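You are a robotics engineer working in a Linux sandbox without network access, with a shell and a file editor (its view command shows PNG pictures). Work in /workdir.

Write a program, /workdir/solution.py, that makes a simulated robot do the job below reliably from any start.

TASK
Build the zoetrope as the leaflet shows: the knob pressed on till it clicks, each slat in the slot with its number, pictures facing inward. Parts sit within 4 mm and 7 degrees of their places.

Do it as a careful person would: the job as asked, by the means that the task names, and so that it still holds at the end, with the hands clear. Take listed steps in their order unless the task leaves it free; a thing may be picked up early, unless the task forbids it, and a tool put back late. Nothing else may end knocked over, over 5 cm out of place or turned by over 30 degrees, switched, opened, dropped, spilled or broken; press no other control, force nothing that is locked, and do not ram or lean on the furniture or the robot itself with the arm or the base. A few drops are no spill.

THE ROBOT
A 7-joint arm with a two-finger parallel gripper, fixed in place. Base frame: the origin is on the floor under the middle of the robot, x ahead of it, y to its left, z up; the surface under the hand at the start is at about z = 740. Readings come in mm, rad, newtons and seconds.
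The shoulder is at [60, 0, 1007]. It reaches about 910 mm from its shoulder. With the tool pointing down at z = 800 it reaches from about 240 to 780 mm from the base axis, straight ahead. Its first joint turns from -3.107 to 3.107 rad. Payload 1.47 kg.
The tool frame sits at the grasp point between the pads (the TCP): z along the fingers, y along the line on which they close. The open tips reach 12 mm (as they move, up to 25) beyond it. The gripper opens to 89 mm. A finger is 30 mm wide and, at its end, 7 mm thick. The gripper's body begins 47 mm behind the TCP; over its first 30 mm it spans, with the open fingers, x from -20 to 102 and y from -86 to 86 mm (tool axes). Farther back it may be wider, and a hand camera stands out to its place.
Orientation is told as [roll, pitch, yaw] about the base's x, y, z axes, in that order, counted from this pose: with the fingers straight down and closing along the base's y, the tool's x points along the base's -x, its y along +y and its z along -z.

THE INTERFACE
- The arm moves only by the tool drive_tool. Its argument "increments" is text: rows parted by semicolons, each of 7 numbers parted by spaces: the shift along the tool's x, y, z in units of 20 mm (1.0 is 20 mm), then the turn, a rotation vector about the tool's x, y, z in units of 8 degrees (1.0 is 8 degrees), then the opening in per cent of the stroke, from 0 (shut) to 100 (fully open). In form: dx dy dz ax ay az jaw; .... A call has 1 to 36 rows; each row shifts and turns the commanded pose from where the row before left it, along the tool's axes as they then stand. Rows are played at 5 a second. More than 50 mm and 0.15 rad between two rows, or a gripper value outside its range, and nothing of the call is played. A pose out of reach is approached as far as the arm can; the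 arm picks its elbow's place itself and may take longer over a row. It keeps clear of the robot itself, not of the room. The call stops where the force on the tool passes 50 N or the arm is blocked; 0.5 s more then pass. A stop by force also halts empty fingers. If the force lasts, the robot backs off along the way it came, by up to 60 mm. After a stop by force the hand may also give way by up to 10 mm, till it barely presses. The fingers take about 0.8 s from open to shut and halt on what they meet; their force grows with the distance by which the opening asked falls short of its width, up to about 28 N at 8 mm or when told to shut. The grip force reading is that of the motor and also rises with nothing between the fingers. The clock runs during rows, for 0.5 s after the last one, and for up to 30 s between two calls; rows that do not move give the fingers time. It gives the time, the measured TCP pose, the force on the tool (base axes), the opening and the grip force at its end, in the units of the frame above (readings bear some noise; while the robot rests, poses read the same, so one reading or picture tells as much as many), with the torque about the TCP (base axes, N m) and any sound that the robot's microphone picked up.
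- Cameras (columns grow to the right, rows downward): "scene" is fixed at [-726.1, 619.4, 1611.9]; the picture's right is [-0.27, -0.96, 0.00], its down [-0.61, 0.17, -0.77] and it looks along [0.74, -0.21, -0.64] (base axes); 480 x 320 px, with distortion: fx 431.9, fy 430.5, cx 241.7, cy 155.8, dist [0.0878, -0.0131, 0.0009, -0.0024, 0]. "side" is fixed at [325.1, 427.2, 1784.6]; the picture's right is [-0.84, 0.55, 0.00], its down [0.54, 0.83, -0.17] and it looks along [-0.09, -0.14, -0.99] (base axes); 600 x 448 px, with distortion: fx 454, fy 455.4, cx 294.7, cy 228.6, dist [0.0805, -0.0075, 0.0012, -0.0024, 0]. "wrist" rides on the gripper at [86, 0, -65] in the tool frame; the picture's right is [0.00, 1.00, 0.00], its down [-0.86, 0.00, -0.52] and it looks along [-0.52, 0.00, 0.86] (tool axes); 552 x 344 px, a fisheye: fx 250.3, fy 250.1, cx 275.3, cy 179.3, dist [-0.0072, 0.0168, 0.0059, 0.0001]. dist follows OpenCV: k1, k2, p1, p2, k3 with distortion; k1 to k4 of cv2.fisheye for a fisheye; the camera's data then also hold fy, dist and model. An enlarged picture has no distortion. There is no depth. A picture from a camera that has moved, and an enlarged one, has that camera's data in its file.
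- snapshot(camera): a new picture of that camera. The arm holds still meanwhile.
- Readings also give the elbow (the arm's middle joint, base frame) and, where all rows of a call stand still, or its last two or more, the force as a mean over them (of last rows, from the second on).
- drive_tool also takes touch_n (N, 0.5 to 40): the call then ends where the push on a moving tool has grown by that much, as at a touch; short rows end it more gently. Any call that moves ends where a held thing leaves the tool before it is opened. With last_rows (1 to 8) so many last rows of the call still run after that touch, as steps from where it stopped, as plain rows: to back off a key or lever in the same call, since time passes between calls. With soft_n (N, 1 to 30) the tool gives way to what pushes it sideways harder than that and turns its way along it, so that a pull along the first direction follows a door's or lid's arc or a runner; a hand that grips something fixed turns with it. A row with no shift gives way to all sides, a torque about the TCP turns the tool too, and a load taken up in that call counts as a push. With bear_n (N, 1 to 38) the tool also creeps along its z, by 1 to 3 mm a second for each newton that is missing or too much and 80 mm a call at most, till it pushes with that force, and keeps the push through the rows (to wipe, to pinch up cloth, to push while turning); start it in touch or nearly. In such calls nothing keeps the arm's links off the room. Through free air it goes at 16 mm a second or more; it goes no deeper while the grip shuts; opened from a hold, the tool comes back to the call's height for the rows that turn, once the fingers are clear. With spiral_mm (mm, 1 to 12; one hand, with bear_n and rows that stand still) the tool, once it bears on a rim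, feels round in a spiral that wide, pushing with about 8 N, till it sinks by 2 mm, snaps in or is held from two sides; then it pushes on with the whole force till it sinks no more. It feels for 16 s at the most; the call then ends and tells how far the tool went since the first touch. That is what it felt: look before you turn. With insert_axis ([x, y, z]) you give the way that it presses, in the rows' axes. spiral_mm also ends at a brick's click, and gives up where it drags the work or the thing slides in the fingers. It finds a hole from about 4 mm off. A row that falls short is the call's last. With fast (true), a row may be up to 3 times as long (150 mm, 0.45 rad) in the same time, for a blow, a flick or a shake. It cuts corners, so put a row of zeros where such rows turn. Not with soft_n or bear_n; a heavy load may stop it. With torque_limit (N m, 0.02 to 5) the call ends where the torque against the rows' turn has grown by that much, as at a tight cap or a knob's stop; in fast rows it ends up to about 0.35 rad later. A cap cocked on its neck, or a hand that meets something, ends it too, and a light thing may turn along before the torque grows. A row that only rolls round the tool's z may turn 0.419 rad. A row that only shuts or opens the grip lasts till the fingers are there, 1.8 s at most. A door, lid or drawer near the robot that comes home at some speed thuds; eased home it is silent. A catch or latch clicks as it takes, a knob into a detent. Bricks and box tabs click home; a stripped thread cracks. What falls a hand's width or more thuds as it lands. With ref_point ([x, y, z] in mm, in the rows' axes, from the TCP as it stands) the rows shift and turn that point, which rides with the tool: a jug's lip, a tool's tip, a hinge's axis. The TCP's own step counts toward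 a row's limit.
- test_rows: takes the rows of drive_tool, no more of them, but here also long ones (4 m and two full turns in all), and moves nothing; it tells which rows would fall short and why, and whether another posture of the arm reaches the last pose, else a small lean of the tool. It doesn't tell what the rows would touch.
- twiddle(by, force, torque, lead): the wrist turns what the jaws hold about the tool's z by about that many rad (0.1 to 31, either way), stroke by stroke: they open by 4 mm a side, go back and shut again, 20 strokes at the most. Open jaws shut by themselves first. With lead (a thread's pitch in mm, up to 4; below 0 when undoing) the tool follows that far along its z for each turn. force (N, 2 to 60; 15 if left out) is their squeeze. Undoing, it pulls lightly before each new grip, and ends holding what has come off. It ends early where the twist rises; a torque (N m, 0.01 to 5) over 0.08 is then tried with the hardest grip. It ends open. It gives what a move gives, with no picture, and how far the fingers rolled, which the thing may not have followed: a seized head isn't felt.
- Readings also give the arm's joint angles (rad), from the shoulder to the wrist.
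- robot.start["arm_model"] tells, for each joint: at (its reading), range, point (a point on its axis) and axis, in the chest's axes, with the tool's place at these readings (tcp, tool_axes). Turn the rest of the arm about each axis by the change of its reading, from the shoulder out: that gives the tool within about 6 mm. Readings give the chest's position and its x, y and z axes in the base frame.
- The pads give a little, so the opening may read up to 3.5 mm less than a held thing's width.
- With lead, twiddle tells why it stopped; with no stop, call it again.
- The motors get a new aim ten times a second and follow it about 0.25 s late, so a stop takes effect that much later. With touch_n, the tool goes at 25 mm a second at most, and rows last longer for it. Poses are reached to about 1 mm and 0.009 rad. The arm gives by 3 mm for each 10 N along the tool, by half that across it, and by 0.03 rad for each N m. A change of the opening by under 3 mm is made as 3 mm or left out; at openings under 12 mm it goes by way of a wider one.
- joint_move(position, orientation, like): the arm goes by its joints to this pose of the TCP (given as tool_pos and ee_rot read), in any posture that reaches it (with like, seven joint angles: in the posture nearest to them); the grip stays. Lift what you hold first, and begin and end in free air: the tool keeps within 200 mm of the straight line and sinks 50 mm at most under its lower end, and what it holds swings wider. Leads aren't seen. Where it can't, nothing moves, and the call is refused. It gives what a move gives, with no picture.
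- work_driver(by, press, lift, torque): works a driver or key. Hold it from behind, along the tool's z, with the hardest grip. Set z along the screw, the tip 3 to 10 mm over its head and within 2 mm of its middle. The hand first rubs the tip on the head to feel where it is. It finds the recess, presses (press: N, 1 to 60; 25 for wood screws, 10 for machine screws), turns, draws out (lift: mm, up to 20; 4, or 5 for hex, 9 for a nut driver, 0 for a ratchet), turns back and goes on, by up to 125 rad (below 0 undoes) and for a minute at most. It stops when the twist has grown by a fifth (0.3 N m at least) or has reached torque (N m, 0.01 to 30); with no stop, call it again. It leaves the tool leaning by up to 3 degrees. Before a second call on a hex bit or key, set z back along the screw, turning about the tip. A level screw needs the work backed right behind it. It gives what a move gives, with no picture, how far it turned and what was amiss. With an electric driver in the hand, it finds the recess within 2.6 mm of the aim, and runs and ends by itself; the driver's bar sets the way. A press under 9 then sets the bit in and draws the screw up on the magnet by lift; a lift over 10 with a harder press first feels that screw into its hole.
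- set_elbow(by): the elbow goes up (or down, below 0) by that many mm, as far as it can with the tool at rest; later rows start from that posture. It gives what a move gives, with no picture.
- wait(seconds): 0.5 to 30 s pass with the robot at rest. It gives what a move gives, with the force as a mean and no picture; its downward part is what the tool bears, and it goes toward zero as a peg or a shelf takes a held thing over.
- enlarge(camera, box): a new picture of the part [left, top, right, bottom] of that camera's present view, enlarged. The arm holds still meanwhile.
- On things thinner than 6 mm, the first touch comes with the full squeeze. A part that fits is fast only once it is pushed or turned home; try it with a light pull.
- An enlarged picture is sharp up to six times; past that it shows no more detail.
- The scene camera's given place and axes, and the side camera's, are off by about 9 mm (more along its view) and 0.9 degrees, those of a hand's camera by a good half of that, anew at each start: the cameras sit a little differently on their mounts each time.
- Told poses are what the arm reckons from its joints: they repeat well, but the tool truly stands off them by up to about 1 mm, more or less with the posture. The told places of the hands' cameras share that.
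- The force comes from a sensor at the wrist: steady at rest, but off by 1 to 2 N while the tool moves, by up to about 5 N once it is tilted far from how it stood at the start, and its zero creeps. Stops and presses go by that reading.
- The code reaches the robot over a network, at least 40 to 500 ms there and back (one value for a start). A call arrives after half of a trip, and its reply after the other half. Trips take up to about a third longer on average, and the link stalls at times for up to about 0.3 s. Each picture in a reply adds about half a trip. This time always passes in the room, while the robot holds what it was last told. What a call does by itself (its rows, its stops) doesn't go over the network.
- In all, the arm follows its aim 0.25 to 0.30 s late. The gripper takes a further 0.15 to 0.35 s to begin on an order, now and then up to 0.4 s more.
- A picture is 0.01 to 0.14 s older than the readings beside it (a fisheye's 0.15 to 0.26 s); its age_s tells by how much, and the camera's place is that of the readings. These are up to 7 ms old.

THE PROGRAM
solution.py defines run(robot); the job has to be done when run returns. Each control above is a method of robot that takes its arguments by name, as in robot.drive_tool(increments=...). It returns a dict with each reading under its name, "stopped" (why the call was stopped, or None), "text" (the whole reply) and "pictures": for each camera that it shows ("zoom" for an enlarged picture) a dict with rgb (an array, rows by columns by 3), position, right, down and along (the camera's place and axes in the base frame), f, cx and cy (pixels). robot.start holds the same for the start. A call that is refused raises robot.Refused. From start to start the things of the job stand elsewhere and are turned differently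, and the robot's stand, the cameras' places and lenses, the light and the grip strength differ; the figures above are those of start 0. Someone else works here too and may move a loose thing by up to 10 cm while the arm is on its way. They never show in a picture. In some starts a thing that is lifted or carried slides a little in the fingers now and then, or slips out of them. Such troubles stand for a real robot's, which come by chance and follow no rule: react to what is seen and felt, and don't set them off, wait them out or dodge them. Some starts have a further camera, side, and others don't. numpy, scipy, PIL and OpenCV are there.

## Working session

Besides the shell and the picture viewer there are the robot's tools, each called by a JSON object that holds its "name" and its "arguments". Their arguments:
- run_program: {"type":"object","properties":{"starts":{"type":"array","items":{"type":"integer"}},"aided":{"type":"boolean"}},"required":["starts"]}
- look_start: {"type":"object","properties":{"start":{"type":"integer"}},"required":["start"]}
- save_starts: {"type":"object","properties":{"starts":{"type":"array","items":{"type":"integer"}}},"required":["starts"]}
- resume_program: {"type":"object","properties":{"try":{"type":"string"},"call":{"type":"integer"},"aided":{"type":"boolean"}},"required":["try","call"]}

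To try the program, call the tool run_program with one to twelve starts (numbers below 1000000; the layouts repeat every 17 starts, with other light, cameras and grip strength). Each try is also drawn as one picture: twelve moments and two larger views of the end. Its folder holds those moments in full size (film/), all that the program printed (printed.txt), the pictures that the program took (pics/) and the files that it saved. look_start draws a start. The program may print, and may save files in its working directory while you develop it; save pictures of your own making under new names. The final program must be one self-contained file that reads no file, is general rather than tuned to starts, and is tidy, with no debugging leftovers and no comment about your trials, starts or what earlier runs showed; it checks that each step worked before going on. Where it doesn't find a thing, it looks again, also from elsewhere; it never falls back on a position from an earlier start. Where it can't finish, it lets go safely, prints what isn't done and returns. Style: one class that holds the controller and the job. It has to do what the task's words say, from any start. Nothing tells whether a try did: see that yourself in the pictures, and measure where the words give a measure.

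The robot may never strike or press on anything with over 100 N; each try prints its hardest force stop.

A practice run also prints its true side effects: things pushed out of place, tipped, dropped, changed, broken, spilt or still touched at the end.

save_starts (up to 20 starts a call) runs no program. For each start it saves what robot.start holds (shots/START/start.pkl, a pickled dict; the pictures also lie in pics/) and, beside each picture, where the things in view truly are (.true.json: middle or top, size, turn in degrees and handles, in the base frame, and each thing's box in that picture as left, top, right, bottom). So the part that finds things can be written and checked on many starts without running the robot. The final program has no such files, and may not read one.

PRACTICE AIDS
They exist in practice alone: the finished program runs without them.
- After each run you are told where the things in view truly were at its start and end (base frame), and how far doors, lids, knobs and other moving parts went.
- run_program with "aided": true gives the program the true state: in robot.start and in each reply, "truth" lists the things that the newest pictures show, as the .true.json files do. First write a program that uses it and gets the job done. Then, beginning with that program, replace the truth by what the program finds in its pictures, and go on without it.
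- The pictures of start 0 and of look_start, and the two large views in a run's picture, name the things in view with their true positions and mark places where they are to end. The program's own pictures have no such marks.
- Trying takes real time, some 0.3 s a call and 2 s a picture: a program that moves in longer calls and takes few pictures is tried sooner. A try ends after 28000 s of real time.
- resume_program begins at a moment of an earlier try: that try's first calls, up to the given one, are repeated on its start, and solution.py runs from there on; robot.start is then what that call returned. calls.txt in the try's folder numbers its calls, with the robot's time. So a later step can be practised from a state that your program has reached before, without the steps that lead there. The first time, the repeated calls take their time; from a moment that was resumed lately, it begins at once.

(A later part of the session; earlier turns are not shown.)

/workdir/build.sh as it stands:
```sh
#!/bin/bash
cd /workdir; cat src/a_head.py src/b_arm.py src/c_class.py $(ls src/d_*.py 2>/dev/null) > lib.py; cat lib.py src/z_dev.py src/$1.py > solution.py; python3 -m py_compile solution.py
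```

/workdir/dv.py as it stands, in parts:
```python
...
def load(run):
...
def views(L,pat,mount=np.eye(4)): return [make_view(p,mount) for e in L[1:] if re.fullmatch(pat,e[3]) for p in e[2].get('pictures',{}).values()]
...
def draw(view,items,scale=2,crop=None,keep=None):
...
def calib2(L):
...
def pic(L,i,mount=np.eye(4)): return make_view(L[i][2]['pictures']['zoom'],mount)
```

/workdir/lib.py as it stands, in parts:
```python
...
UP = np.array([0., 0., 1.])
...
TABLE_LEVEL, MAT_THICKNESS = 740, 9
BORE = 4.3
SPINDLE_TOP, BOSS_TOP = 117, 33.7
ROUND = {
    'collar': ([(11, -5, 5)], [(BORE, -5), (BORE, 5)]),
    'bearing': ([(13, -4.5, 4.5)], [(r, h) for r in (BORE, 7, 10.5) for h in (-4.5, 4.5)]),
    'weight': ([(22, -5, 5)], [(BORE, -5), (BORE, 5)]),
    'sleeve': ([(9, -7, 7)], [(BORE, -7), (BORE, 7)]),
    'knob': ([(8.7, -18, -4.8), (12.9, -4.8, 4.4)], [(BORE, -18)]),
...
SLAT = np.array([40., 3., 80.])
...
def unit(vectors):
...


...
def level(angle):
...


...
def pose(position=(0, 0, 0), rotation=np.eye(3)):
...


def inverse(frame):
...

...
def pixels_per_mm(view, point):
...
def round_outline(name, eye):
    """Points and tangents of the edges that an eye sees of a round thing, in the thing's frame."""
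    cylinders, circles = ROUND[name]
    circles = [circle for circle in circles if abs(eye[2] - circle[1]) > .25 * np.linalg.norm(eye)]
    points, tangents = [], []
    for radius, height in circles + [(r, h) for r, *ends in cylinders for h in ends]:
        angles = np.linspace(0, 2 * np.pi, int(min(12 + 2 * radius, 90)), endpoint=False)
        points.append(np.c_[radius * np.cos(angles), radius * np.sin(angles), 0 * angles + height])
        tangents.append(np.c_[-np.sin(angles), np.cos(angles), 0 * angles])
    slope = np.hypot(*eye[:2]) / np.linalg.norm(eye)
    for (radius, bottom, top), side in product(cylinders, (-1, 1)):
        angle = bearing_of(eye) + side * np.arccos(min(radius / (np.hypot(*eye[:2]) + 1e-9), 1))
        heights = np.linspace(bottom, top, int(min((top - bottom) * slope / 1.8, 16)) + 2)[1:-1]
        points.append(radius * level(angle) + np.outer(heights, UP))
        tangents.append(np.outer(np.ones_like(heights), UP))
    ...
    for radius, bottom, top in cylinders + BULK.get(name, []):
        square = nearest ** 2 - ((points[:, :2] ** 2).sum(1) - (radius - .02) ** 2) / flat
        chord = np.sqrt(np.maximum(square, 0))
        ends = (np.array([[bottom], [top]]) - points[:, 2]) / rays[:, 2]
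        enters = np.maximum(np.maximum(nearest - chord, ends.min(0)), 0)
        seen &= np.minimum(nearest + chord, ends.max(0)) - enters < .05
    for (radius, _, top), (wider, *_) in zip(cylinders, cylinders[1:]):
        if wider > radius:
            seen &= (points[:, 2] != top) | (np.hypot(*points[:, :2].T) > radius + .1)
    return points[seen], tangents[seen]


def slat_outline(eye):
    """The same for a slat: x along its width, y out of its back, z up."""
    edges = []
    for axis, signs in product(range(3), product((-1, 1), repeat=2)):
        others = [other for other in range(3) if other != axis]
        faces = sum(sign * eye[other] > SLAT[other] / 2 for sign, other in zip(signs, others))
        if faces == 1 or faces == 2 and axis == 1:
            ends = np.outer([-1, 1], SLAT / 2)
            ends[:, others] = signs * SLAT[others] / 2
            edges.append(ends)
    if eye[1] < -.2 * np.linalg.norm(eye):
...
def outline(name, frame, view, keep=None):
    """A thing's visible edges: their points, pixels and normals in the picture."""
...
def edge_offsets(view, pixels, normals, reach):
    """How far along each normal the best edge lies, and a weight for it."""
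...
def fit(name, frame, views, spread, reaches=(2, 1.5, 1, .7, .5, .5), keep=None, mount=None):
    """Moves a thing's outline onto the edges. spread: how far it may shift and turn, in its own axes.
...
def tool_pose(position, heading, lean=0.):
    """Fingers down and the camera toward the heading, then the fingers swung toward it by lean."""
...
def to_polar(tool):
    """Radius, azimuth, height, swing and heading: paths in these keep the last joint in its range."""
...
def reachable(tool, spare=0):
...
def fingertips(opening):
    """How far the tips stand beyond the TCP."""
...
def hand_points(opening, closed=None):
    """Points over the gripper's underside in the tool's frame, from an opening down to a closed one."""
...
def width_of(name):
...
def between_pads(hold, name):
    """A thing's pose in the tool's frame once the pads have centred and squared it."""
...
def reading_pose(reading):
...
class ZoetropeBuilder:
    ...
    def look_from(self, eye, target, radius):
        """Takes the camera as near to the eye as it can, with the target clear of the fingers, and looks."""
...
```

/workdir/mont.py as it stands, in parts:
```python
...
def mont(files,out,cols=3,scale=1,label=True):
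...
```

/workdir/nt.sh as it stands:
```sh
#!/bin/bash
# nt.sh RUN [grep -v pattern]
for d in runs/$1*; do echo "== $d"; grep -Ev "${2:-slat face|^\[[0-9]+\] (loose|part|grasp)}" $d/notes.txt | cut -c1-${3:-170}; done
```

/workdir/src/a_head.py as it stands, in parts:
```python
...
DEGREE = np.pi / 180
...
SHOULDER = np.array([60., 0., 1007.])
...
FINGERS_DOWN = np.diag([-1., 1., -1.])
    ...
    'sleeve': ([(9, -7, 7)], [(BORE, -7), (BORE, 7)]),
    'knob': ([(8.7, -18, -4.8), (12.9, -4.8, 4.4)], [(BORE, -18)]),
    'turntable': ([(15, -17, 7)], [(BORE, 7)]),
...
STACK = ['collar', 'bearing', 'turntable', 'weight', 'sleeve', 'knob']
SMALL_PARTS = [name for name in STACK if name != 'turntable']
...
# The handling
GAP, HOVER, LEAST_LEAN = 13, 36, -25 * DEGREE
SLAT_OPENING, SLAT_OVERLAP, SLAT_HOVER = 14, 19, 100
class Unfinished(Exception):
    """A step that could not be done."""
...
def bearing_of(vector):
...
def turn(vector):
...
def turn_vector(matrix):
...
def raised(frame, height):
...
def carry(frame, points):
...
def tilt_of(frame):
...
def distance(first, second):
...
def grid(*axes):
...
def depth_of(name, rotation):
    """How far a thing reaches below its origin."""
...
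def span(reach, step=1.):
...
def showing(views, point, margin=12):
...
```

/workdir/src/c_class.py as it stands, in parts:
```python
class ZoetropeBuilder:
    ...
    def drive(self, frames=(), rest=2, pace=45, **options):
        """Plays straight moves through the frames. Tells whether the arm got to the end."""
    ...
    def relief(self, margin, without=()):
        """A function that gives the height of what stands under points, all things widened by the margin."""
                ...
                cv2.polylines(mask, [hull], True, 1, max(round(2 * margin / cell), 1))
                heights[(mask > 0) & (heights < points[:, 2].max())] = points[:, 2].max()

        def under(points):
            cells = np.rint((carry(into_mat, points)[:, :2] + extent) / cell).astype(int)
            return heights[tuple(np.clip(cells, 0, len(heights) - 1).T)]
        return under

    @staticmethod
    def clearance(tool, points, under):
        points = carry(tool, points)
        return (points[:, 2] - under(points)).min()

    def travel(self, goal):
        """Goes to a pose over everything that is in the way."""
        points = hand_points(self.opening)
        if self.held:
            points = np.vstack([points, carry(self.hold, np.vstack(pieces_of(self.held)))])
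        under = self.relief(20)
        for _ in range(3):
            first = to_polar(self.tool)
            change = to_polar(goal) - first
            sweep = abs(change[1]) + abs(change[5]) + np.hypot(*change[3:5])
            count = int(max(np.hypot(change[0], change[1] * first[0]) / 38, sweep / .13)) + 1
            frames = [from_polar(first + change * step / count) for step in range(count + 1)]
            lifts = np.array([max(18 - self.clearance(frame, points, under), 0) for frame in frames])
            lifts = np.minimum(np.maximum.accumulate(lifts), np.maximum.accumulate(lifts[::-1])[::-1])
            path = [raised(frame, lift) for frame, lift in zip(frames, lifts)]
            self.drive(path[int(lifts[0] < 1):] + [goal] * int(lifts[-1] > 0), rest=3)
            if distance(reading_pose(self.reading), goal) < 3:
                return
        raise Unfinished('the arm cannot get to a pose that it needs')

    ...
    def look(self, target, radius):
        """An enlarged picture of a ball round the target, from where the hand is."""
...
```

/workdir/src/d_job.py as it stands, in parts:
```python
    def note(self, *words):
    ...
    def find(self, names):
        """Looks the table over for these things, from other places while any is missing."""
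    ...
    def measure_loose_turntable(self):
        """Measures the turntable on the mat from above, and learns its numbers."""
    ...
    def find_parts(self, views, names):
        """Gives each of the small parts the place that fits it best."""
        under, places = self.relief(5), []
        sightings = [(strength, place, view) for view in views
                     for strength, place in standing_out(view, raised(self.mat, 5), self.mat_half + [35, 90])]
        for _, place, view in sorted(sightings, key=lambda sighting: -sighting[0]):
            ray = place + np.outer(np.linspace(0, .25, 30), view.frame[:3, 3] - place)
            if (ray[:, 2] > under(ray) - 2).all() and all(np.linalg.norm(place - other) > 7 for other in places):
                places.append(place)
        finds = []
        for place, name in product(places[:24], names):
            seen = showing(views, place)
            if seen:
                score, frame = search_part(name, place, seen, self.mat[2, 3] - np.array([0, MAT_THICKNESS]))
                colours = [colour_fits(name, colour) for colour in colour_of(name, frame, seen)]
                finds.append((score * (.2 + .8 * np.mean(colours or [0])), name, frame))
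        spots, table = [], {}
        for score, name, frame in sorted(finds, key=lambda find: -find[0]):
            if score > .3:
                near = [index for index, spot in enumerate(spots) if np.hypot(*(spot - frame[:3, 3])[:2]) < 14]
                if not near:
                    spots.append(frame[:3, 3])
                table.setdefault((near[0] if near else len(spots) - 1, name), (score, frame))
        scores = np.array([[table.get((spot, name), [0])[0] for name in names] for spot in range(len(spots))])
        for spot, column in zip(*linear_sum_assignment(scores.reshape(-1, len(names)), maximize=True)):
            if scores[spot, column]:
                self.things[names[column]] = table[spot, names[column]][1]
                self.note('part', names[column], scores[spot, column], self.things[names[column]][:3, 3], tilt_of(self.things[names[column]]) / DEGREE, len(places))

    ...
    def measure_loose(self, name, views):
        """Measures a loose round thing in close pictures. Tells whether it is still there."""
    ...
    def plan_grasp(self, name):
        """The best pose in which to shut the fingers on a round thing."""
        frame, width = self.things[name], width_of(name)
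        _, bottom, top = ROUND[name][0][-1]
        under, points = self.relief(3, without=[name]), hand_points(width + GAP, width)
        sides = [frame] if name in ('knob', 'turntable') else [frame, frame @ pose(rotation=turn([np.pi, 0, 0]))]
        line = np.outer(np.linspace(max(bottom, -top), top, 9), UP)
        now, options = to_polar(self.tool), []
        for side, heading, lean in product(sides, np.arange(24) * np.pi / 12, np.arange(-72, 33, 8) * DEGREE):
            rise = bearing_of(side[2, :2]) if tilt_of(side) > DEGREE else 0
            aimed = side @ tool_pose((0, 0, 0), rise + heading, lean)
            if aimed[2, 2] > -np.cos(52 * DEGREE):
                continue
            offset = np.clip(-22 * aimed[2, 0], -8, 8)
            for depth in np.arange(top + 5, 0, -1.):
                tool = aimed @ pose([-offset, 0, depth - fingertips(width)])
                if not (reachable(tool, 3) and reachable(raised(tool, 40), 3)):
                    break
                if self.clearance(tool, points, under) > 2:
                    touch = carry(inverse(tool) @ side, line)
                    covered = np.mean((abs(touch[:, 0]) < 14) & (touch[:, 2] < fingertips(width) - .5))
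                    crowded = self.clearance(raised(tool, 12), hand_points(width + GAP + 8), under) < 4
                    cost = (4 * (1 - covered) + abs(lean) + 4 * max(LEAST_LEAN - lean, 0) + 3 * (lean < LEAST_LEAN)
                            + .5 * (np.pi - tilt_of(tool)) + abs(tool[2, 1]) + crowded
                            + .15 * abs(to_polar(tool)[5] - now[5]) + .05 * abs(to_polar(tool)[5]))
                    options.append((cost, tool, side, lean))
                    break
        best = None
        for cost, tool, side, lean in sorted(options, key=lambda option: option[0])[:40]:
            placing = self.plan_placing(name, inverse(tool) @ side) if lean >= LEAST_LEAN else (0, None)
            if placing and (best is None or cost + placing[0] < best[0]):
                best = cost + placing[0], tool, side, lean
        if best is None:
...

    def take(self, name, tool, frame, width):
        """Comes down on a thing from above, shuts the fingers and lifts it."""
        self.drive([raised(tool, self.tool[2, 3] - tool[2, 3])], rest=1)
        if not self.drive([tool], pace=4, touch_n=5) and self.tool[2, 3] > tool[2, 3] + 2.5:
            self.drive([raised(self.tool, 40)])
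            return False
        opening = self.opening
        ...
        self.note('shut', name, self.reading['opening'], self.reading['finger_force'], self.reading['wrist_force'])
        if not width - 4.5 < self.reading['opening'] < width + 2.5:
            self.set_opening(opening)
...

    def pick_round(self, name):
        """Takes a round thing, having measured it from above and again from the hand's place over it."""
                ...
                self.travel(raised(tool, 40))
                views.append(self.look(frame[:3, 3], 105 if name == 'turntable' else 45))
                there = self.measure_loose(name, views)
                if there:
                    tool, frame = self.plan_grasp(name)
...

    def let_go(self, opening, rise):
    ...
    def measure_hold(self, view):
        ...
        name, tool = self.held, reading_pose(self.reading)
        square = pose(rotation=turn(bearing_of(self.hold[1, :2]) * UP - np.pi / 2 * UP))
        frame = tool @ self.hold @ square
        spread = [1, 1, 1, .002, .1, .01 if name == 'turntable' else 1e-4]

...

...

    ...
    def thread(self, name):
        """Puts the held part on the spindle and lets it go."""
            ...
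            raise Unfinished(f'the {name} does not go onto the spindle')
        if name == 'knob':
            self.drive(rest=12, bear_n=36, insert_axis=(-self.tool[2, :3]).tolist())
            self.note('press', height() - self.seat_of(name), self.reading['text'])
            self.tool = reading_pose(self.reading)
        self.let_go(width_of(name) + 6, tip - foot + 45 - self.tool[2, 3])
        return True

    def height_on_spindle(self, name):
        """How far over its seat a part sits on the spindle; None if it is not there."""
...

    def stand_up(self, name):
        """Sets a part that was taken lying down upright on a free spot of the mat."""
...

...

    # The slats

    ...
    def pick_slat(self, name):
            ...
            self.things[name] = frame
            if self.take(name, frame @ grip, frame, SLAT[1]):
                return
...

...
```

View /workdir/v/m.png

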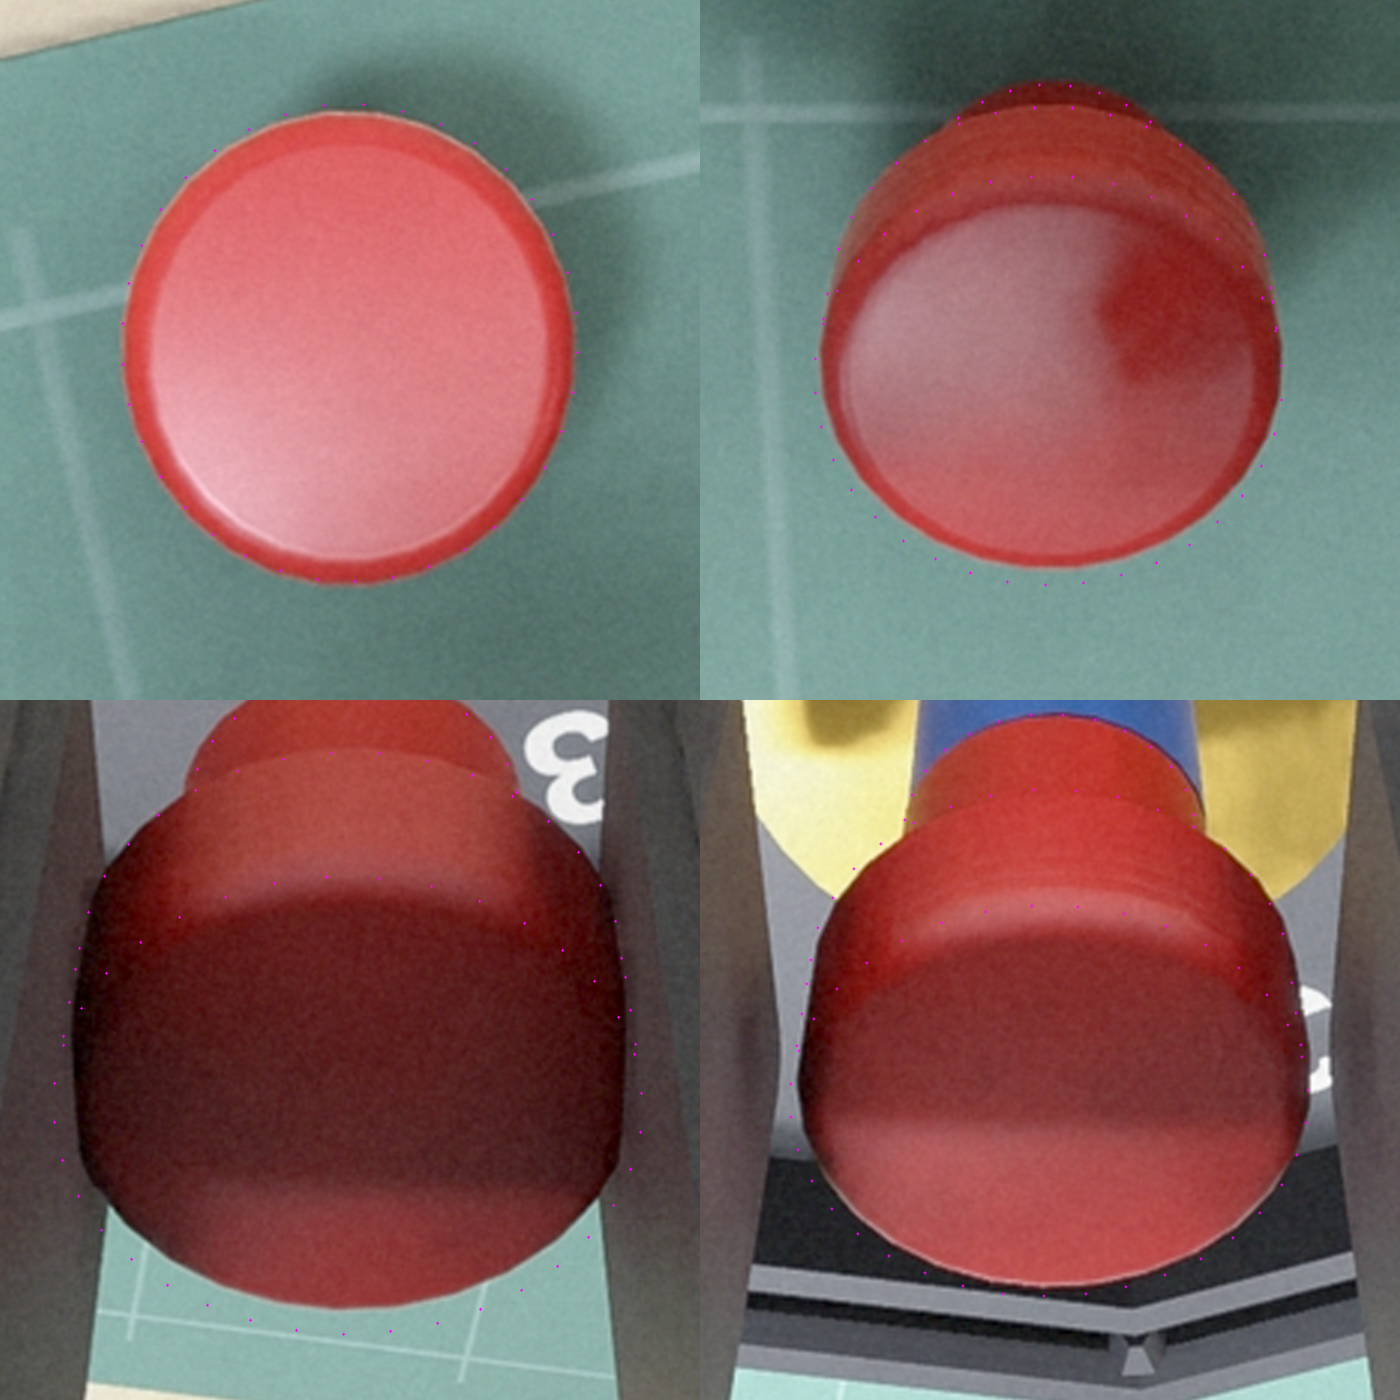

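```bash
cd /workdir && python3 - <<'EOF'
p='src/a_head.py'; s=open(p).read()
s=s.replace('''    points, tangents = [], []
    for radius, height in circles + [(r, h) for r, *ends in cylinders for h in ends]:
''','''    rims = [(radius, height) for radius, *ends in cylinders for height in ends]
    points, tangents = [], []
    for radius, height in circles + (rims[:-1] if name == 'knob' else rims):
''')
s=s.replace('''            seen &= (points[:, 2] != top) | (np.hypot(*points[:, :2].T) > radius + .1)
    return points[seen], tangents[seen]
''','''            seen &= (points[:, 2] != top) | (np.hypot(*points[:, :2].T) > radius + .1)
    edges = [(points[seen], tangents[seen])] + ([rounded_rim(*rims[-1], eye)] if name == 'knob' else [])
    return map(np.vstack, zip(*edges))


def rounded_rim(radius, height, eye):
    """The same for the skyline of a rounded upper rim."""
    radial = np.array([level(angle) for angle in np.arange(36) * np.pi / 18])
    centres, tangents = (radius - FILLET) * radial + (height - FILLET) * UP, np.cross(UP, radial)
    normals = unit(np.cross(tangents, eye - centres))
    normals *= np.sign((normals * (radial + UP)).sum(1, keepdims=True))
    seen = np.minimum(normals[:, 2], (normals * radial).sum(1)) > -.15
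    return (centres + FILLET * normals)[seen], tangents[seen]
''')
s=s.replace("BORE = 4.3\n","BORE, FILLET = 4.3, 1.5\n")
open(p,'w').write(s)
EOF
./build.sh x_full
cat > t1.py <<'EOF'
from dv import *
import lib
L=load('runs/010_start6'); mount,base=calib2(L)
V=[pic(L,i,mount) for i in (133,135)]
t0=reading_pose(L[138][2]); tool=reading_pose(L[140][2]); vh=pic(L,141,mount); vs=pic(L,154,mount)
f0=pose([393.0,650.8,749+18])
def ev(p,show=False):
    rs,rh,hb,ht,fl=p
    lib.ROUND['knob']=([(rs,-18,hb-18),(rh,hb-18,ht-18)],[(BORE,-18)]); lib.FILLET=fl
    res=[];out=[]
    g1=fit('knob',f0,V,[2,2,.3,1e-4,1e-4,1e-4]); hold=between_pads(inverse(t0)@g1,'knob')
    g2=fit('knob',tool@pose([0,-1.3,0])@hold,[vh],[.3,.3,.3,1e-4,1e-4,1e-4])
    g3=fit('knob',pose([*base[:2,3],749+33.7+72+18]),[vs],[.3,.3,.3,1e-4,1e-4,1e-4])
    for g,vv in ((g1,V),(g2,[vh]),(g3,[vs])):
        for v in vv:
            _,px,n=outline('knob',g,v); k=pixels_per_mm(v,g[:3,3]); o,w=edge_offsets(v,px,n,k*.8); res.append((w*np.minimum((o/k)**2,.1)).sum()/w.sum())
            out.append(draw(v,[('knob',g)],3,700))
    if show: print(g1[:3,3],(inverse(tool)@g2)[:3,3]-hold[:3,3],g3[:3,3],np.sqrt(res)); mont(out,'v/m.png',2,1)
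    return sum(res)
from scipy.optimize import minimize
r=minimize(ev,[9,13,13,22,1.5],method='Nelder-Mead',options=dict(initial_simplex=np.array([9,13,13,22,1.5])+np.vstack([np.zeros(5),-.3*np.eye(5)]),maxfev=200))
print(r.x,r.fun); print(ev([9,13,13,22,1.5],1)); print(ev(r.x,1))
EOF
python3 t1.py
```

```text
[ 9.05 12.94 12.91 21.89  1.39] 0.03925219012428706
[392.95 650.71 766.62] [-0.3  -1.29  0.03] [416.32 488.59 873.33] [0.11 0.12 0.13 0.09]
0.05080346421783176
[392.97 650.72 766.73] [-0.24 -1.3  -0.01] [416.39 488.69 873.53] [0.1  0.09 0.13 0.08]
0.03925219012428706
```

View /workdir/v/m.png

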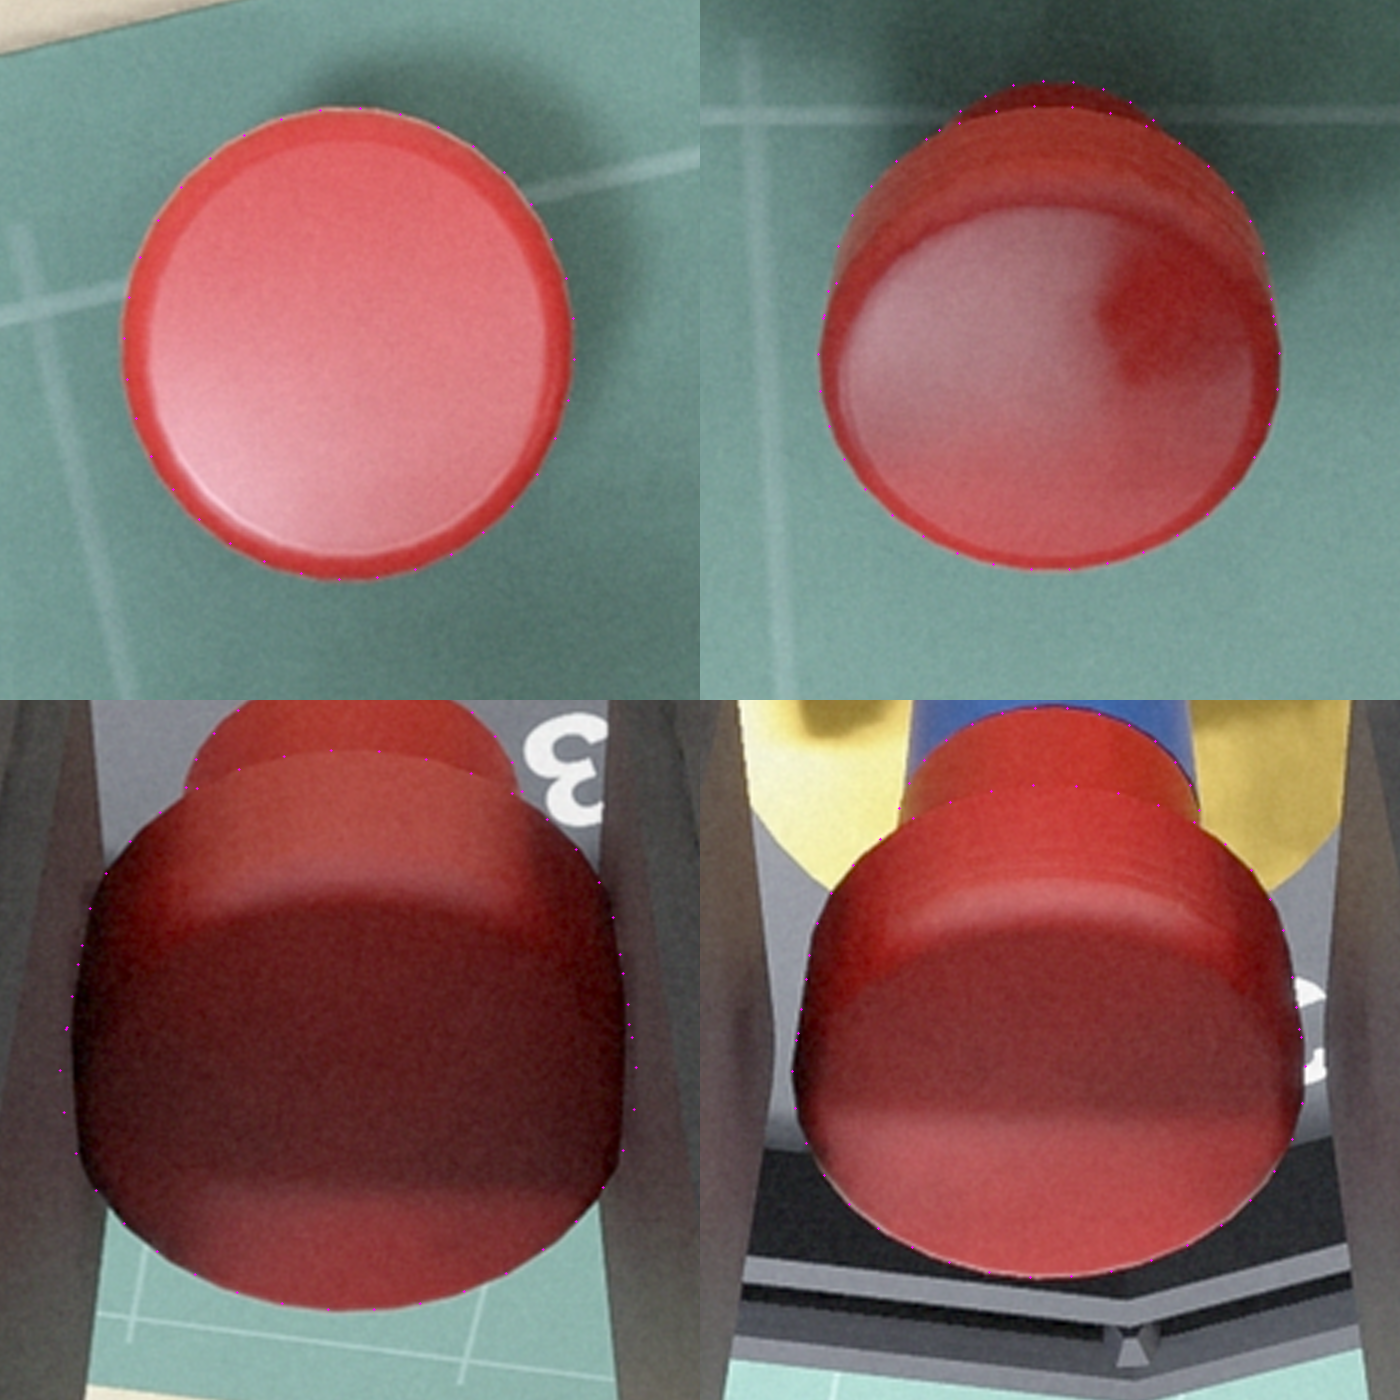

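```bash
cd /workdir
python3 - <<'EOF'
def edit(p):
    global s,path
    path=p; s=open(p).read()
def save(): open(path,'w').write(s)
def rep(a,b,new):
    global s
    i=s.index(a); j=s.index(b,i); s=s[:i]+new+s[j:]
def sub(a,b):
    global s
    assert a in s,a; s=s.replace(a,b)
edit('src/a_head.py')
sub("([(8.7, -18, -4.8), (12.9, -4.8, 4.4)], [(BORE, -18)])","([(9, -17.5, -4.5), (12.95, -4.5, 4.4)], [(BORE, -17.5)])")
sub("BORE, FILLET = 4.3, 1.5","BORE, FILLET = 4.3, 1.4")
sub("GAP, HOVER, LEAST_LEAN = 13, 36, -25 * DEGREE","GAP, HOVER, LEAST_LEAN, ELBOW_ROOM = 13, 36, -25 * DEGREE, 135")
save()
edit('src/c_class.py')
sub('''            if distance(reading_pose(self.reading), goal) < 3:
                return
''','''            error = inverse(self.tool) @ reading_pose(self.reading)
            shift, spin = error[:3, 3], turn_vector(error[:3, :3])
            share = .6 if np.linalg.norm(np.r_[shift, 150 * spin]) < 2 else 1
            self.tool = self.tool @ pose(share * shift, turn(share * spin))
            if distance(self.tool, goal) < 3:
                return
''')
sub('''    def travel(self, goal):''','''    @staticmethod
    def in_sight(point, eye, under):
        ray = point + np.outer(np.arange(2, 150, 3), unit(eye - point))
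        return (ray[:, 2] > under(ray))[:int(np.linalg.norm(eye - point) / 3)].all()

    def travel(self, goal):''')
save()
edit('src/d_job.py')
sub('''            ray = place + np.outer(np.linspace(0, .25, 30), view.frame[:3, 3] - place)
            if (ray[:, 2] > under(ray) - 2).all() and all(np.linalg.norm(place - other) > 7 for other in places):
''','''            if self.in_sight(place, view.frame[:3, 3], under) and all(np.linalg.norm(place - other) > 7 for other in places):
''')
sub('''            seen = showing(views, place)
''','''            seen = [view for view in showing(views, place) if self.in_sight(place, view.frame[:3, 3], under)]
''')
sub("        for side, heading, lean in product(sides, np.arange(24) * np.pi / 12, np.arange(-72, 33, 8) * DEGREE):\n            rise = bearing_of(side[2, :2]) if tilt_of(side) > DEGREE else 0\n",
    "        headings = np.arange(0, 360, 30 if name == 'turntable' else 15) * DEGREE\n        for side, heading, lean in product(sides, headings, np.arange(-72, 33, 8) * DEGREE):\n            rise = bearing_of(side[2, :2]) if tilt_of(side) > DEGREE and name != 'turntable' else 0\n")
sub("                    cost = (4 * (1 - covered)","                    hidden = not self.in_sight(frame[:3, 3], carry(raised(tool, 40), self.told_camera[:3, 3]), wide)\n                    cost = (4 * (1 - covered)")
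sub("abs(tool[2, 1]) + crowded\n","abs(tool[2, 1]) + crowded + .4 * hidden\n")
sub("        under, points = self.relief(3, without=[name]), hand_points(width + GAP, width)\n","        under, wide = self.relief(3, without=[name]), self.relief(10, without=SMALL_PARTS + [name])\n        points = hand_points(width + GAP, width)\n")
sub('''                views.append(self.look(frame[:3, 3], 105 if name == 'turntable' else 45))
                there = self.measure_loose(name, views)
''','''                view = self.look(frame[:3, 3], 105 if name == 'turntable' else 45)
                if self.in_sight(frame[:3, 3], view.frame[:3, 3], self.relief(8, without=SMALL_PARTS + [name])):
                    views.append(view)
                    there = self.measure_loose(name, views)
''')
sub("        square = pose(rotation=turn(bearing_of(self.hold[1, :2]) * UP - np.pi / 2 * UP))\n",
    "        yaw = bearing_of(self.hold[1, :2]) - np.pi / 2\n        square = pose(rotation=turn((round(yaw * 6 / np.pi) * np.pi / 6 if name == 'turntable' else yaw) * UP))\n")
rep("        if name == 'knob':\n            self.drive(rest=12","        self.let_go(width_of(name) + 6, tip","")
sub("    def height_on_spindle",'''    def press_knob(self):
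        """Presses the knob with the shut fingertips till it clicks."""
        top = carry(self.things['knob'], depth_of('knob', FINGERS_DOWN) * UP)
        outward = bearing_of(top - SHOULDER)
        options = [tool_pose(top, outward, lean * DEGREE) @ pose([15 * (lean > 0), 0, -fingertips(0)]) for lean in range(0, 40, 5)]
        tool = next(tool for tool in options if reachable(raised(tool, 30), 3))
        self.opening = 0
        for _ in range(3):
            self.travel(raised(tool, 30))
            self.drive([raised(tool, -10)], pace=3, touch_n=4)
            for force in (18, 28, 38):
                self.drive(rest=6, bear_n=force, insert_axis=(-self.tool[2, :3]).tolist())
                self.note('press', force, reading_pose(self.reading)[:3, 3] - tool[:3, 3], self.reading['wrist_force'], self.reading['stopped'])
                clicked = any(sound in self.reading['text'] for sound in ('snap', 'click'))
                if clicked:
                    break
            self.drive([raised(self.tool, 35)], pace=10, rest=3)
            self.tool = reading_pose(self.reading)
            if clicked:
                return
        raise Unfinished('the knob does not click')

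    def height_on_spindle''')
rep("    def stand_up","    # The slats",'''    def lean_of_hold(self):
        """The tool's lean at which the held part stands upright."""
        return np.arctan2(self.hold[0, 2], -self.hold[2, 2])

    def set_down(self, name):
        """Sets the held part upright on a free spot of the mat, well away from the spindle."""
        under, wide = self.relief(3), self.relief(48)
        points = hand_points(width_of(name) + 8, width_of(name))
        spots = carry(self.mat, grid(*(span(size - 50, 15) for size in self.mat_half), [0]))
        spots = [spot for spot in spots[wide(spots) < self.mat[2, 3] + 1]
                 if np.linalg.norm(spot - self.things['base'][:3, 3]) > ELBOW_ROOM + 20
                 and 330 < np.hypot(*(spot - SHOULDER)[:2]) < 640]
        leans = set(np.maximum(self.lean_of_hold(), np.array([-30, -26, -22, -18]) * DEGREE))
        options = []
        for spot in sorted(spots, key=lambda spot: np.linalg.norm(spot - self.tool[:3, 3]))[:16]:
            for heading, lean in product(np.arange(24) * np.pi / 12, leans):
                tool = tool_pose(spot, heading, lean) @ pose(-self.hold[:3, 3])
                rest = depth_of(name, (tool @ self.hold)[:3, :3]) + .5
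                fall = max(1.5 - self.clearance(raised(tool, rest), points, under), 0)
                tool = raised(tool, rest + fall)
                if reachable(tool, 5) and reachable(raised(tool, 40), 5):
                    cost = fall / 20 + tilt_of(tool @ self.hold) + .05 * abs(to_polar(tool)[5] - to_polar(self.tool)[5])
                    options.append((cost, fall, tool))
        if not options:
            raise Unfinished(f'no free spot to stand the {name} on')
        _, fall, tool = min(options, key=lambda option: option[0])
        self.note('set down', name, fall, tilt_of(tool @ self.hold) / DEGREE, tool[:3, 3])
        self.travel(raised(tool, 30))
        if self.drive([raised(tool, 6)], pace=5, rest=0, touch_n=4):
            self.drive([tool], pace=2, touch_n=4)
        self.let_go(width_of(name) + 8, 40)

    def make_room(self):
        """Moves the parts away that the turntable would hang over."""
        for name in STACK[STACK.index('turntable') + 1:]:
            for _ in range(3):
                if np.hypot(*(self.things[name] - self.things['base'])[:2, 3]) < ELBOW_ROOM - 8:
                    self.pick_round(name)
                    self.set_down(name)

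    def stack(self, name):
        if name == 'turntable':
            self.make_room()
        for _ in range(6):
            self.pick_round(name)
            if self.lean_of_hold() < LEAST_LEAN - DEGREE:
                self.set_down(name)
                continue
            if self.thread(name):
                height = self.height_on_spindle(name)
                if height is not None:
                    if name == 'knob':
                        self.press_knob()
                    return
            raise Unfinished(f'the {name} is lost')
        raise Unfinished(f'the {name} is not on the spindle')

''')
save()
EOF
cat > ed.py <<'EOF'
s=path=None
def edit(p):
    global s,path
    if path: save()
    path='/workdir/src/'+p; s=open(path).read()
def save(): open(path,'w').write(s)
def rep(a,b,new):
    global s
    i=s.index(a); j=s.index(b,i); s=s[:i]+new+s[j:]
def sub(a,b):
    global s
    assert a in s,a; s=s.replace(a,b)
EOF
./build.sh x_full; sed -n '/def pick_round/,/def let_go/p' src/d_job.py
```

```text
    def pick_round(self, name):
        """Takes a round thing, having measured it from above and again from the hand's place over it."""
        for _ in range(5):
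            if name == 'turntable':
                views, there = [], self.measure_loose_turntable()
            else:
                centre = self.things[name][:3, 3]
                views = [self.look_from(centre + 175 * UP, centre, 45)]
                there = self.measure_loose(name, views)
            if there:
                self.opening = width_of(name) + GAP
                tool, frame = self.plan_grasp(name)
            while there and len(views) < 4:
                self.travel(raised(tool, 40))
                view = self.look(frame[:3, 3], 105 if name == 'turntable' else 45)
                if self.in_sight(frame[:3, 3], view.frame[:3, 3], self.relief(8, without=SMALL_PARTS + [name])):
                    views.append(view)
                    there = self.measure_loose(name, views)
                if there:
                    tool, frame = self.plan_grasp(name)
                    step = inverse(self.tool) @ raised(tool, 40)
                    if np.linalg.norm(step[:3, 3]) < 15 and np.linalg.norm(turn_vector(step[:3, :3])) < .3:
                        if self.take(name, tool, frame, width_of(name)):
                            return
                        break
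            if not there:
                self.find([name])
        raise Unfinished(f'the {name} could not be taken')

    def let_go(self, opening, rise):
```

```bash
cd /workdir && python3 - <<'EOF'
from ed import *
edit('d_job.py')
rep("    def pick_round","    def let_go",'''    def approach(self, name):
        """Measures a round thing from above and again from the hand's place over it. Gives the grasp, if it is there."""
        centre = self.things[name][:3, 3]
        views = [] if name == 'turntable' else [self.look_from(centre + 175 * UP, centre, 45)]
        if not (self.measure_loose(name, views) if views else self.measure_loose_turntable()):
            return None
        self.opening = width_of(name) + GAP
        tool, frame = self.plan_grasp(name)
        for _ in range(3):
            self.travel(raised(tool, 40))
            view = self.look(frame[:3, 3], 105 if name == 'turntable' else 45)
            if not self.in_sight(frame[:3, 3], view.frame[:3, 3], self.relief(8, without=SMALL_PARTS + [name])):
                return tool, frame
            views.append(view)
            if not self.measure_loose(name, views):
                return None
            tool, frame = self.plan_grasp(name)
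            step = inverse(self.tool) @ raised(tool, 40)
            if np.linalg.norm(step[:3, 3]) < 15 and np.linalg.norm(turn_vector(step[:3, :3])) < .3:
                return tool, frame
        self.travel(raised(tool, 40))
        return tool, frame

    def pick_round(self, name):
        for _ in range(5):
            grasp = self.approach(name)
            if grasp is None:
                self.find([name])
            elif self.take(name, *grasp):
                return
        raise Unfinished(f'the {name} could not be taken')

''')
sub("    def take(self, name, tool, frame, width):","    def take(self, name, tool, frame):")
sub("        if not width - 4.5 < self.reading['opening'] < width + 2.5:","        if not -4.5 < self.reading['opening'] - width_of(name) < 2.5:")
sub("self.take(name, frame @ grip, frame, SLAT[1])","self.take(name, frame @ grip, frame)")
sub("abs(tool[2, 1]) + crowded + .4 * hidden\n                            + .15 * abs(to_polar(tool)[5] - now[5])","abs(tool[2, 1]) + crowded + .4 * hidden\n                            + .25 * abs(to_polar(tool)[5] - now[5])")
save()
EOF
./build.sh x_full
```

```text
(no output)
```

{"name": "run_program", "arguments": {"starts": [7,3,6,14]}}

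```text
start 7: the program ran to its end; ended at 282 s after 139 calls; force stops 0; side effects: none; picture: runs/011_start7/film.png
truly, at the start (base frame, mm): thrust collar middle [296.0, 443.0, 754.0], turned -100.0 degrees; ball bearing middle [233.0, 377.0, 753.0], turned -144.0 degrees; hub weight middle [94.0, 397.0, 754.0], turned 91.0 degrees; spacer sleeve middle [308.0, 493.0, 756.0], turned 152.0 degrees; slotted turntable middle [204.0, 588.0, 763.0], turned -135.0 degrees; picture slat one middle [494.0, 198.0, 789.0], turned -45.0 degrees; picture slat two middle [617.0, 231.0, 789.0], turned -45.0 degrees; picture slat three middle [371.0, 166.0, 789.0], turned -45.0 degrees; picture slat four middle [584.0, 108.0, 789.0], turned -45.0 degrees; picture slat five middle [461.0, 75.0, 789.0], turned -45.0 degrees; picture slat six middle [526.0, 321.0, 789.0], turned -45.0 degrees; picture slat seven middle [662.0, 186.0, 789.0], turned -45.0 degrees; picture slat eight middle [507.0, 30.0, 789.0], turned -45.0 degrees; picture slat nine middle [449.0, 243.0, 789.0], turned -45.0 degrees; picture slat ten middle [416.0, 120.0, 789.0], turned -45.0 degrees; picture slat eleven middle [572.0, 276.0, 789.0], turned -45.0 degrees
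truly, at the end (base frame, mm): thrust collar middle [382.0, 382.0, 788.0], turned -113.0 degrees; ball bearing middle [382.0, 382.0, 797.0], turned -158.0 degrees; hub weight middle [156.0, 410.0, 754.0], turned 88.0 degrees; spacer sleeve middle [308.0, 493.0, 756.0], turned 152.0 degrees; slotted turntable middle [382.0, 382.0, 816.0], turned -150.0 degrees; picture slat one middle [494.0, 199.0, 789.0], turned -45.0 degrees; picture slat two middle [617.0, 231.0, 789.0], turned -45.0 degrees; picture slat three middle [371.0, 166.0, 789.0], turned -45.0 degrees; picture slat four middle [585.0, 108.0, 789.0], turned -45.0 degrees; picture slat five middle [462.0, 76.0, 789.0], turned -45.0 degrees; picture slat six middle [527.0, 322.0, 789.0], turned -45.0 degrees; picture slat seven middle [663.0, 186.0, 789.0], turned -45.0 degrees; picture slat eight middle [507.0, 30.0, 789.0], turned -45.0 degrees; picture slat nine middle [449.0, 244.0, 789.0], turned -45.0 degrees; picture slat ten middle [416.0, 121.0, 789.0], turned -45.0 degrees; picture slat eleven middle [572.0, 276.0, 789.0], turned -45.0 degrees
UNFINISHED the weight is lost real 578 s

start 3: the program ran to its end; ended at 473 s after 222 calls; force stops 0; side effects: zoe slat is still touched; picture: runs/011_start3/film.png
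truly, at the start (base frame, mm): thrust collar middle [400.0, 623.0, 754.0], turned 7.0 degrees; ball bearing middle [170.0, 488.0, 753.0], turned 42.0 degrees; hub weight middle [103.0, 526.0, 754.0], turned -16.0 degrees; spacer sleeve middle [240.0, 383.0, 756.0], turned -13.0 degrees; slotted turntable middle [235.0, 662.0, 763.0], turned 148.0 degrees; picture slat one middle [529.0, 304.0, 789.0], turned -45.0 degrees; picture slat two middle [652.0, 337.0, 789.0], turned -45.0 degrees; picture slat three middle [406.0, 272.0, 789.0], turned -45.0 degrees; picture slat four middle [620.0, 214.0, 789.0], turned -45.0 degrees; picture slat five middle [497.0, 181.0, 789.0], turned -45.0 degrees; picture slat six middle [562.0, 427.0, 789.0], turned -45.0 degrees; picture slat seven middle [697.0, 292.0, 789.0], turned -45.0 degrees; picture slat eight middle [542.0, 136.0, 789.0], turned -45.0 degrees; picture slat nine middle [484.0, 350.0, 789.0], turned -45.0 degrees; picture slat ten middle [451.0, 227.0, 789.0], turned -45.0 degrees; picture slat eleven middle [607.0, 382.0, 789.0], turned -45.0 degrees
truly, at the end (base frame, mm): thrust collar middle [418.0, 488.0, 788.0], turned -6.0 degrees; ball bearing middle [417.0, 489.0, 797.0], turned 28.0 degrees; hub weight middle [418.0, 489.0, 836.0], turned -47.0 degrees; spacer sleeve middle [417.0, 489.0, 848.0], turned -32.0 degrees; slotted turntable middle [418.0, 489.0, 816.0], turned -137.0 degrees; picture slat one middle [478.0, 424.0, 846.0], turned -137.0 degrees; picture slat two middle [437.0, 403.0, 846.0], turned -167.0 degrees; picture slat three middle [391.0, 409.0, 946.0], turned 164.0 degrees; picture slat four middle [620.0, 214.0, 789.0], turned -45.0 degrees; picture slat five middle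 [497.0, 182.0, 789.0], turned -45.0 degrees; picture slat six middle [562.0, 428.0, 789.0], turned -45.0 degrees; picture slat seven middle [698.0, 292.0, 789.0], turned -45.0 degrees; picture slat eight middle [542.0, 137.0, 789.0], turned -45.0 degrees; picture slat nine middle [484.0, 350.0, 789.0], turned -45.0 degrees; picture slat ten middle [452.0, 227.0, 789.0], turned -45.0 degrees; picture slat eleven middle [607.0, 383.0, 789.0], turned -45.0 degrees
UNFINISHED slat 3 does not go into its slot real 1107 s

start 6: the program ran to its end; ended at 344 s after 145 calls; force stops 0; side effects: none; picture: runs/011_start6/film.png
truly, at the start (base frame, mm): thrust collar middle [348.0, 554.0, 754.0], turned 157.0 degrees; ball bearing middle [250.0, 489.0, 753.0], turned 29.0 degrees; hub weight middle [124.0, 562.0, 754.0], turned -45.0 degrees; spacer sleeve middle [302.0, 598.0, 756.0], turned 4.0 degrees; slotted turntable middle [204.0, 670.0, 763.0], turned 45.0 degrees; picture slat one middle [530.0, 305.0, 789.0], turned -45.0 degrees; picture slat two middle [653.0, 337.0, 789.0], turned -45.0 degrees; picture slat three middle [407.0, 272.0, 789.0], turned -45.0 degrees; picture slat four middle [620.0, 214.0, 789.0], turned -45.0 degrees; picture slat five middle [497.0, 182.0, 789.0], turned -45.0 degrees; picture slat six middle [562.0, 428.0, 789.0], turned -45.0 degrees; picture slat seven middle [698.0, 292.0, 789.0], turned -45.0 degrees; picture slat eight middle [542.0, 136.0, 789.0], turned -45.0 degrees; picture slat nine middle [484.0, 350.0, 789.0], turned -45.0 degrees; picture slat ten middle [452.0, 227.0, 789.0], turned -45.0 degrees; picture slat eleven middle [607.0, 382.0, 789.0], turned -45.0 degrees
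truly, at the end (base frame, mm): thrust collar middle [417.0, 488.0, 788.0], turned 145.0 degrees; ball bearing middle [417.0, 488.0, 797.0], turned 22.0 degrees; hub weight middle [418.0, 488.0, 836.0], turned -60.0 degrees; spacer sleeve middle [302.0, 598.0, 756.0], turned 4.0 degrees; slotted turntable middle [418.0, 488.0, 816.0], turned -135.0 degrees; picture slat one middle [530.0, 305.0, 789.0], turned -45.0 degrees; picture slat two middle [653.0, 337.0, 789.0], turned -45.0 degrees; picture slat three middle [407.0, 272.0, 789.0], turned -45.0 degrees; picture slat four middle [620.0, 214.0, 789.0], turned -45.0 degrees; picture slat five middle [497.0, 182.0, 789.0], turned -45.0 degrees; picture slat six middle [562.0, 428.0, 789.0], turned -45.0 degrees; picture slat seven middle [698.0, 292.0, 789.0], turned -45.0 degrees; picture slat eight middle [542.0, 136.0, 789.0], turned -45.0 degrees; picture slat nine middle [484.0, 350.0, 789.0], turned -45.0 degrees; picture slat ten middle [452.0, 227.0, 789.0], turned -45.0 degrees; picture slat eleven middle [607.0, 383.0, 789.0], turned -45.0 degrees
UNFINISHED the weight is lost real 729 s

start 14: the program ran to its end; ended at 346 s after 169 calls; force stops 0; side effects: none; picture: runs/011_start14/film.png
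truly, at the start (base frame, mm): thrust collar middle [132.0, 463.0, 754.0], turned 121.0 degrees; ball bearing middle [214.0, 581.0, 753.0], turned -3.0 degrees; hub weight middle [-16.0, 607.0, 754.0], turned 113.0 degrees; spacer sleeve middle [63.0, 477.0, 756.0], turned -132.0 degrees; slotted turntable middle [141.0, 700.0, 763.0], turned -45.0 degrees; picture slat one middle [424.0, 340.0, 789.0], turned -45.0 degrees; picture slat two middle [547.0, 373.0, 789.0], turned -45.0 degrees; picture slat three middle [300.0, 308.0, 789.0], turned -45.0 degrees; picture slat four middle [514.0, 250.0, 789.0], turned -45.0 degrees; picture slat five middle [391.0, 217.0, 789.0], turned -45.0 degrees; picture slat six middle [456.0, 463.0, 789.0], turned -45.0 degrees; picture slat seven middle [592.0, 327.0, 789.0], turned -45.0 degrees; picture slat eight middle [436.0, 172.0, 789.0], turned -45.0 degrees; picture slat nine middle [378.0, 385.0, 789.0], turned -45.0 degrees; picture slat ten middle [346.0, 262.0, 789.0], turned -45.0 degrees; picture slat eleven middle [501.0, 418.0, 789.0], turned -45.0 degrees
truly, at the end (base frame, mm): thrust collar middle [311.0, 523.0, 788.0], turned 102.0 degrees; ball bearing middle [311.0, 523.0, 797.0], turned -6.0 degrees; hub weight middle [311.0, 524.0, 836.0], turned 82.0 degrees; spacer sleeve middle [63.0, 477.0, 756.0], turned -132.0 degrees; slotted turntable middle [311.0, 524.0, 816.0], turned -135.0 degrees; picture slat one middle [424.0, 340.0, 789.0], turned -45.0 degrees; picture slat two middle [547.0, 373.0, 789.0], turned -45.0 degrees; picture slat three middle [300.0, 308.0, 789.0], turned -45.0 degrees; picture slat four middle [514.0, 250.0, 789.0], turned -45.0 degrees; picture slat five middle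 [391.0, 217.0, 789.0], turned -45.0 degrees; picture slat six middle [456.0, 463.0, 789.0], turned -45.0 degrees; picture slat seven middle [592.0, 327.0, 789.0], turned -45.0 degrees; picture slat eight middle [436.0, 172.0, 789.0], turned -45.0 degrees; picture slat nine middle [378.0, 385.0, 789.0], turned -45.0 degrees; picture slat ten middle [346.0, 262.0, 789.0], turned -45.0 degrees; picture slat eleven middle [501.0, 418.0, 789.0], turned -45.0 degrees
UNFINISHED the sleeve could not be taken real 710 s
```

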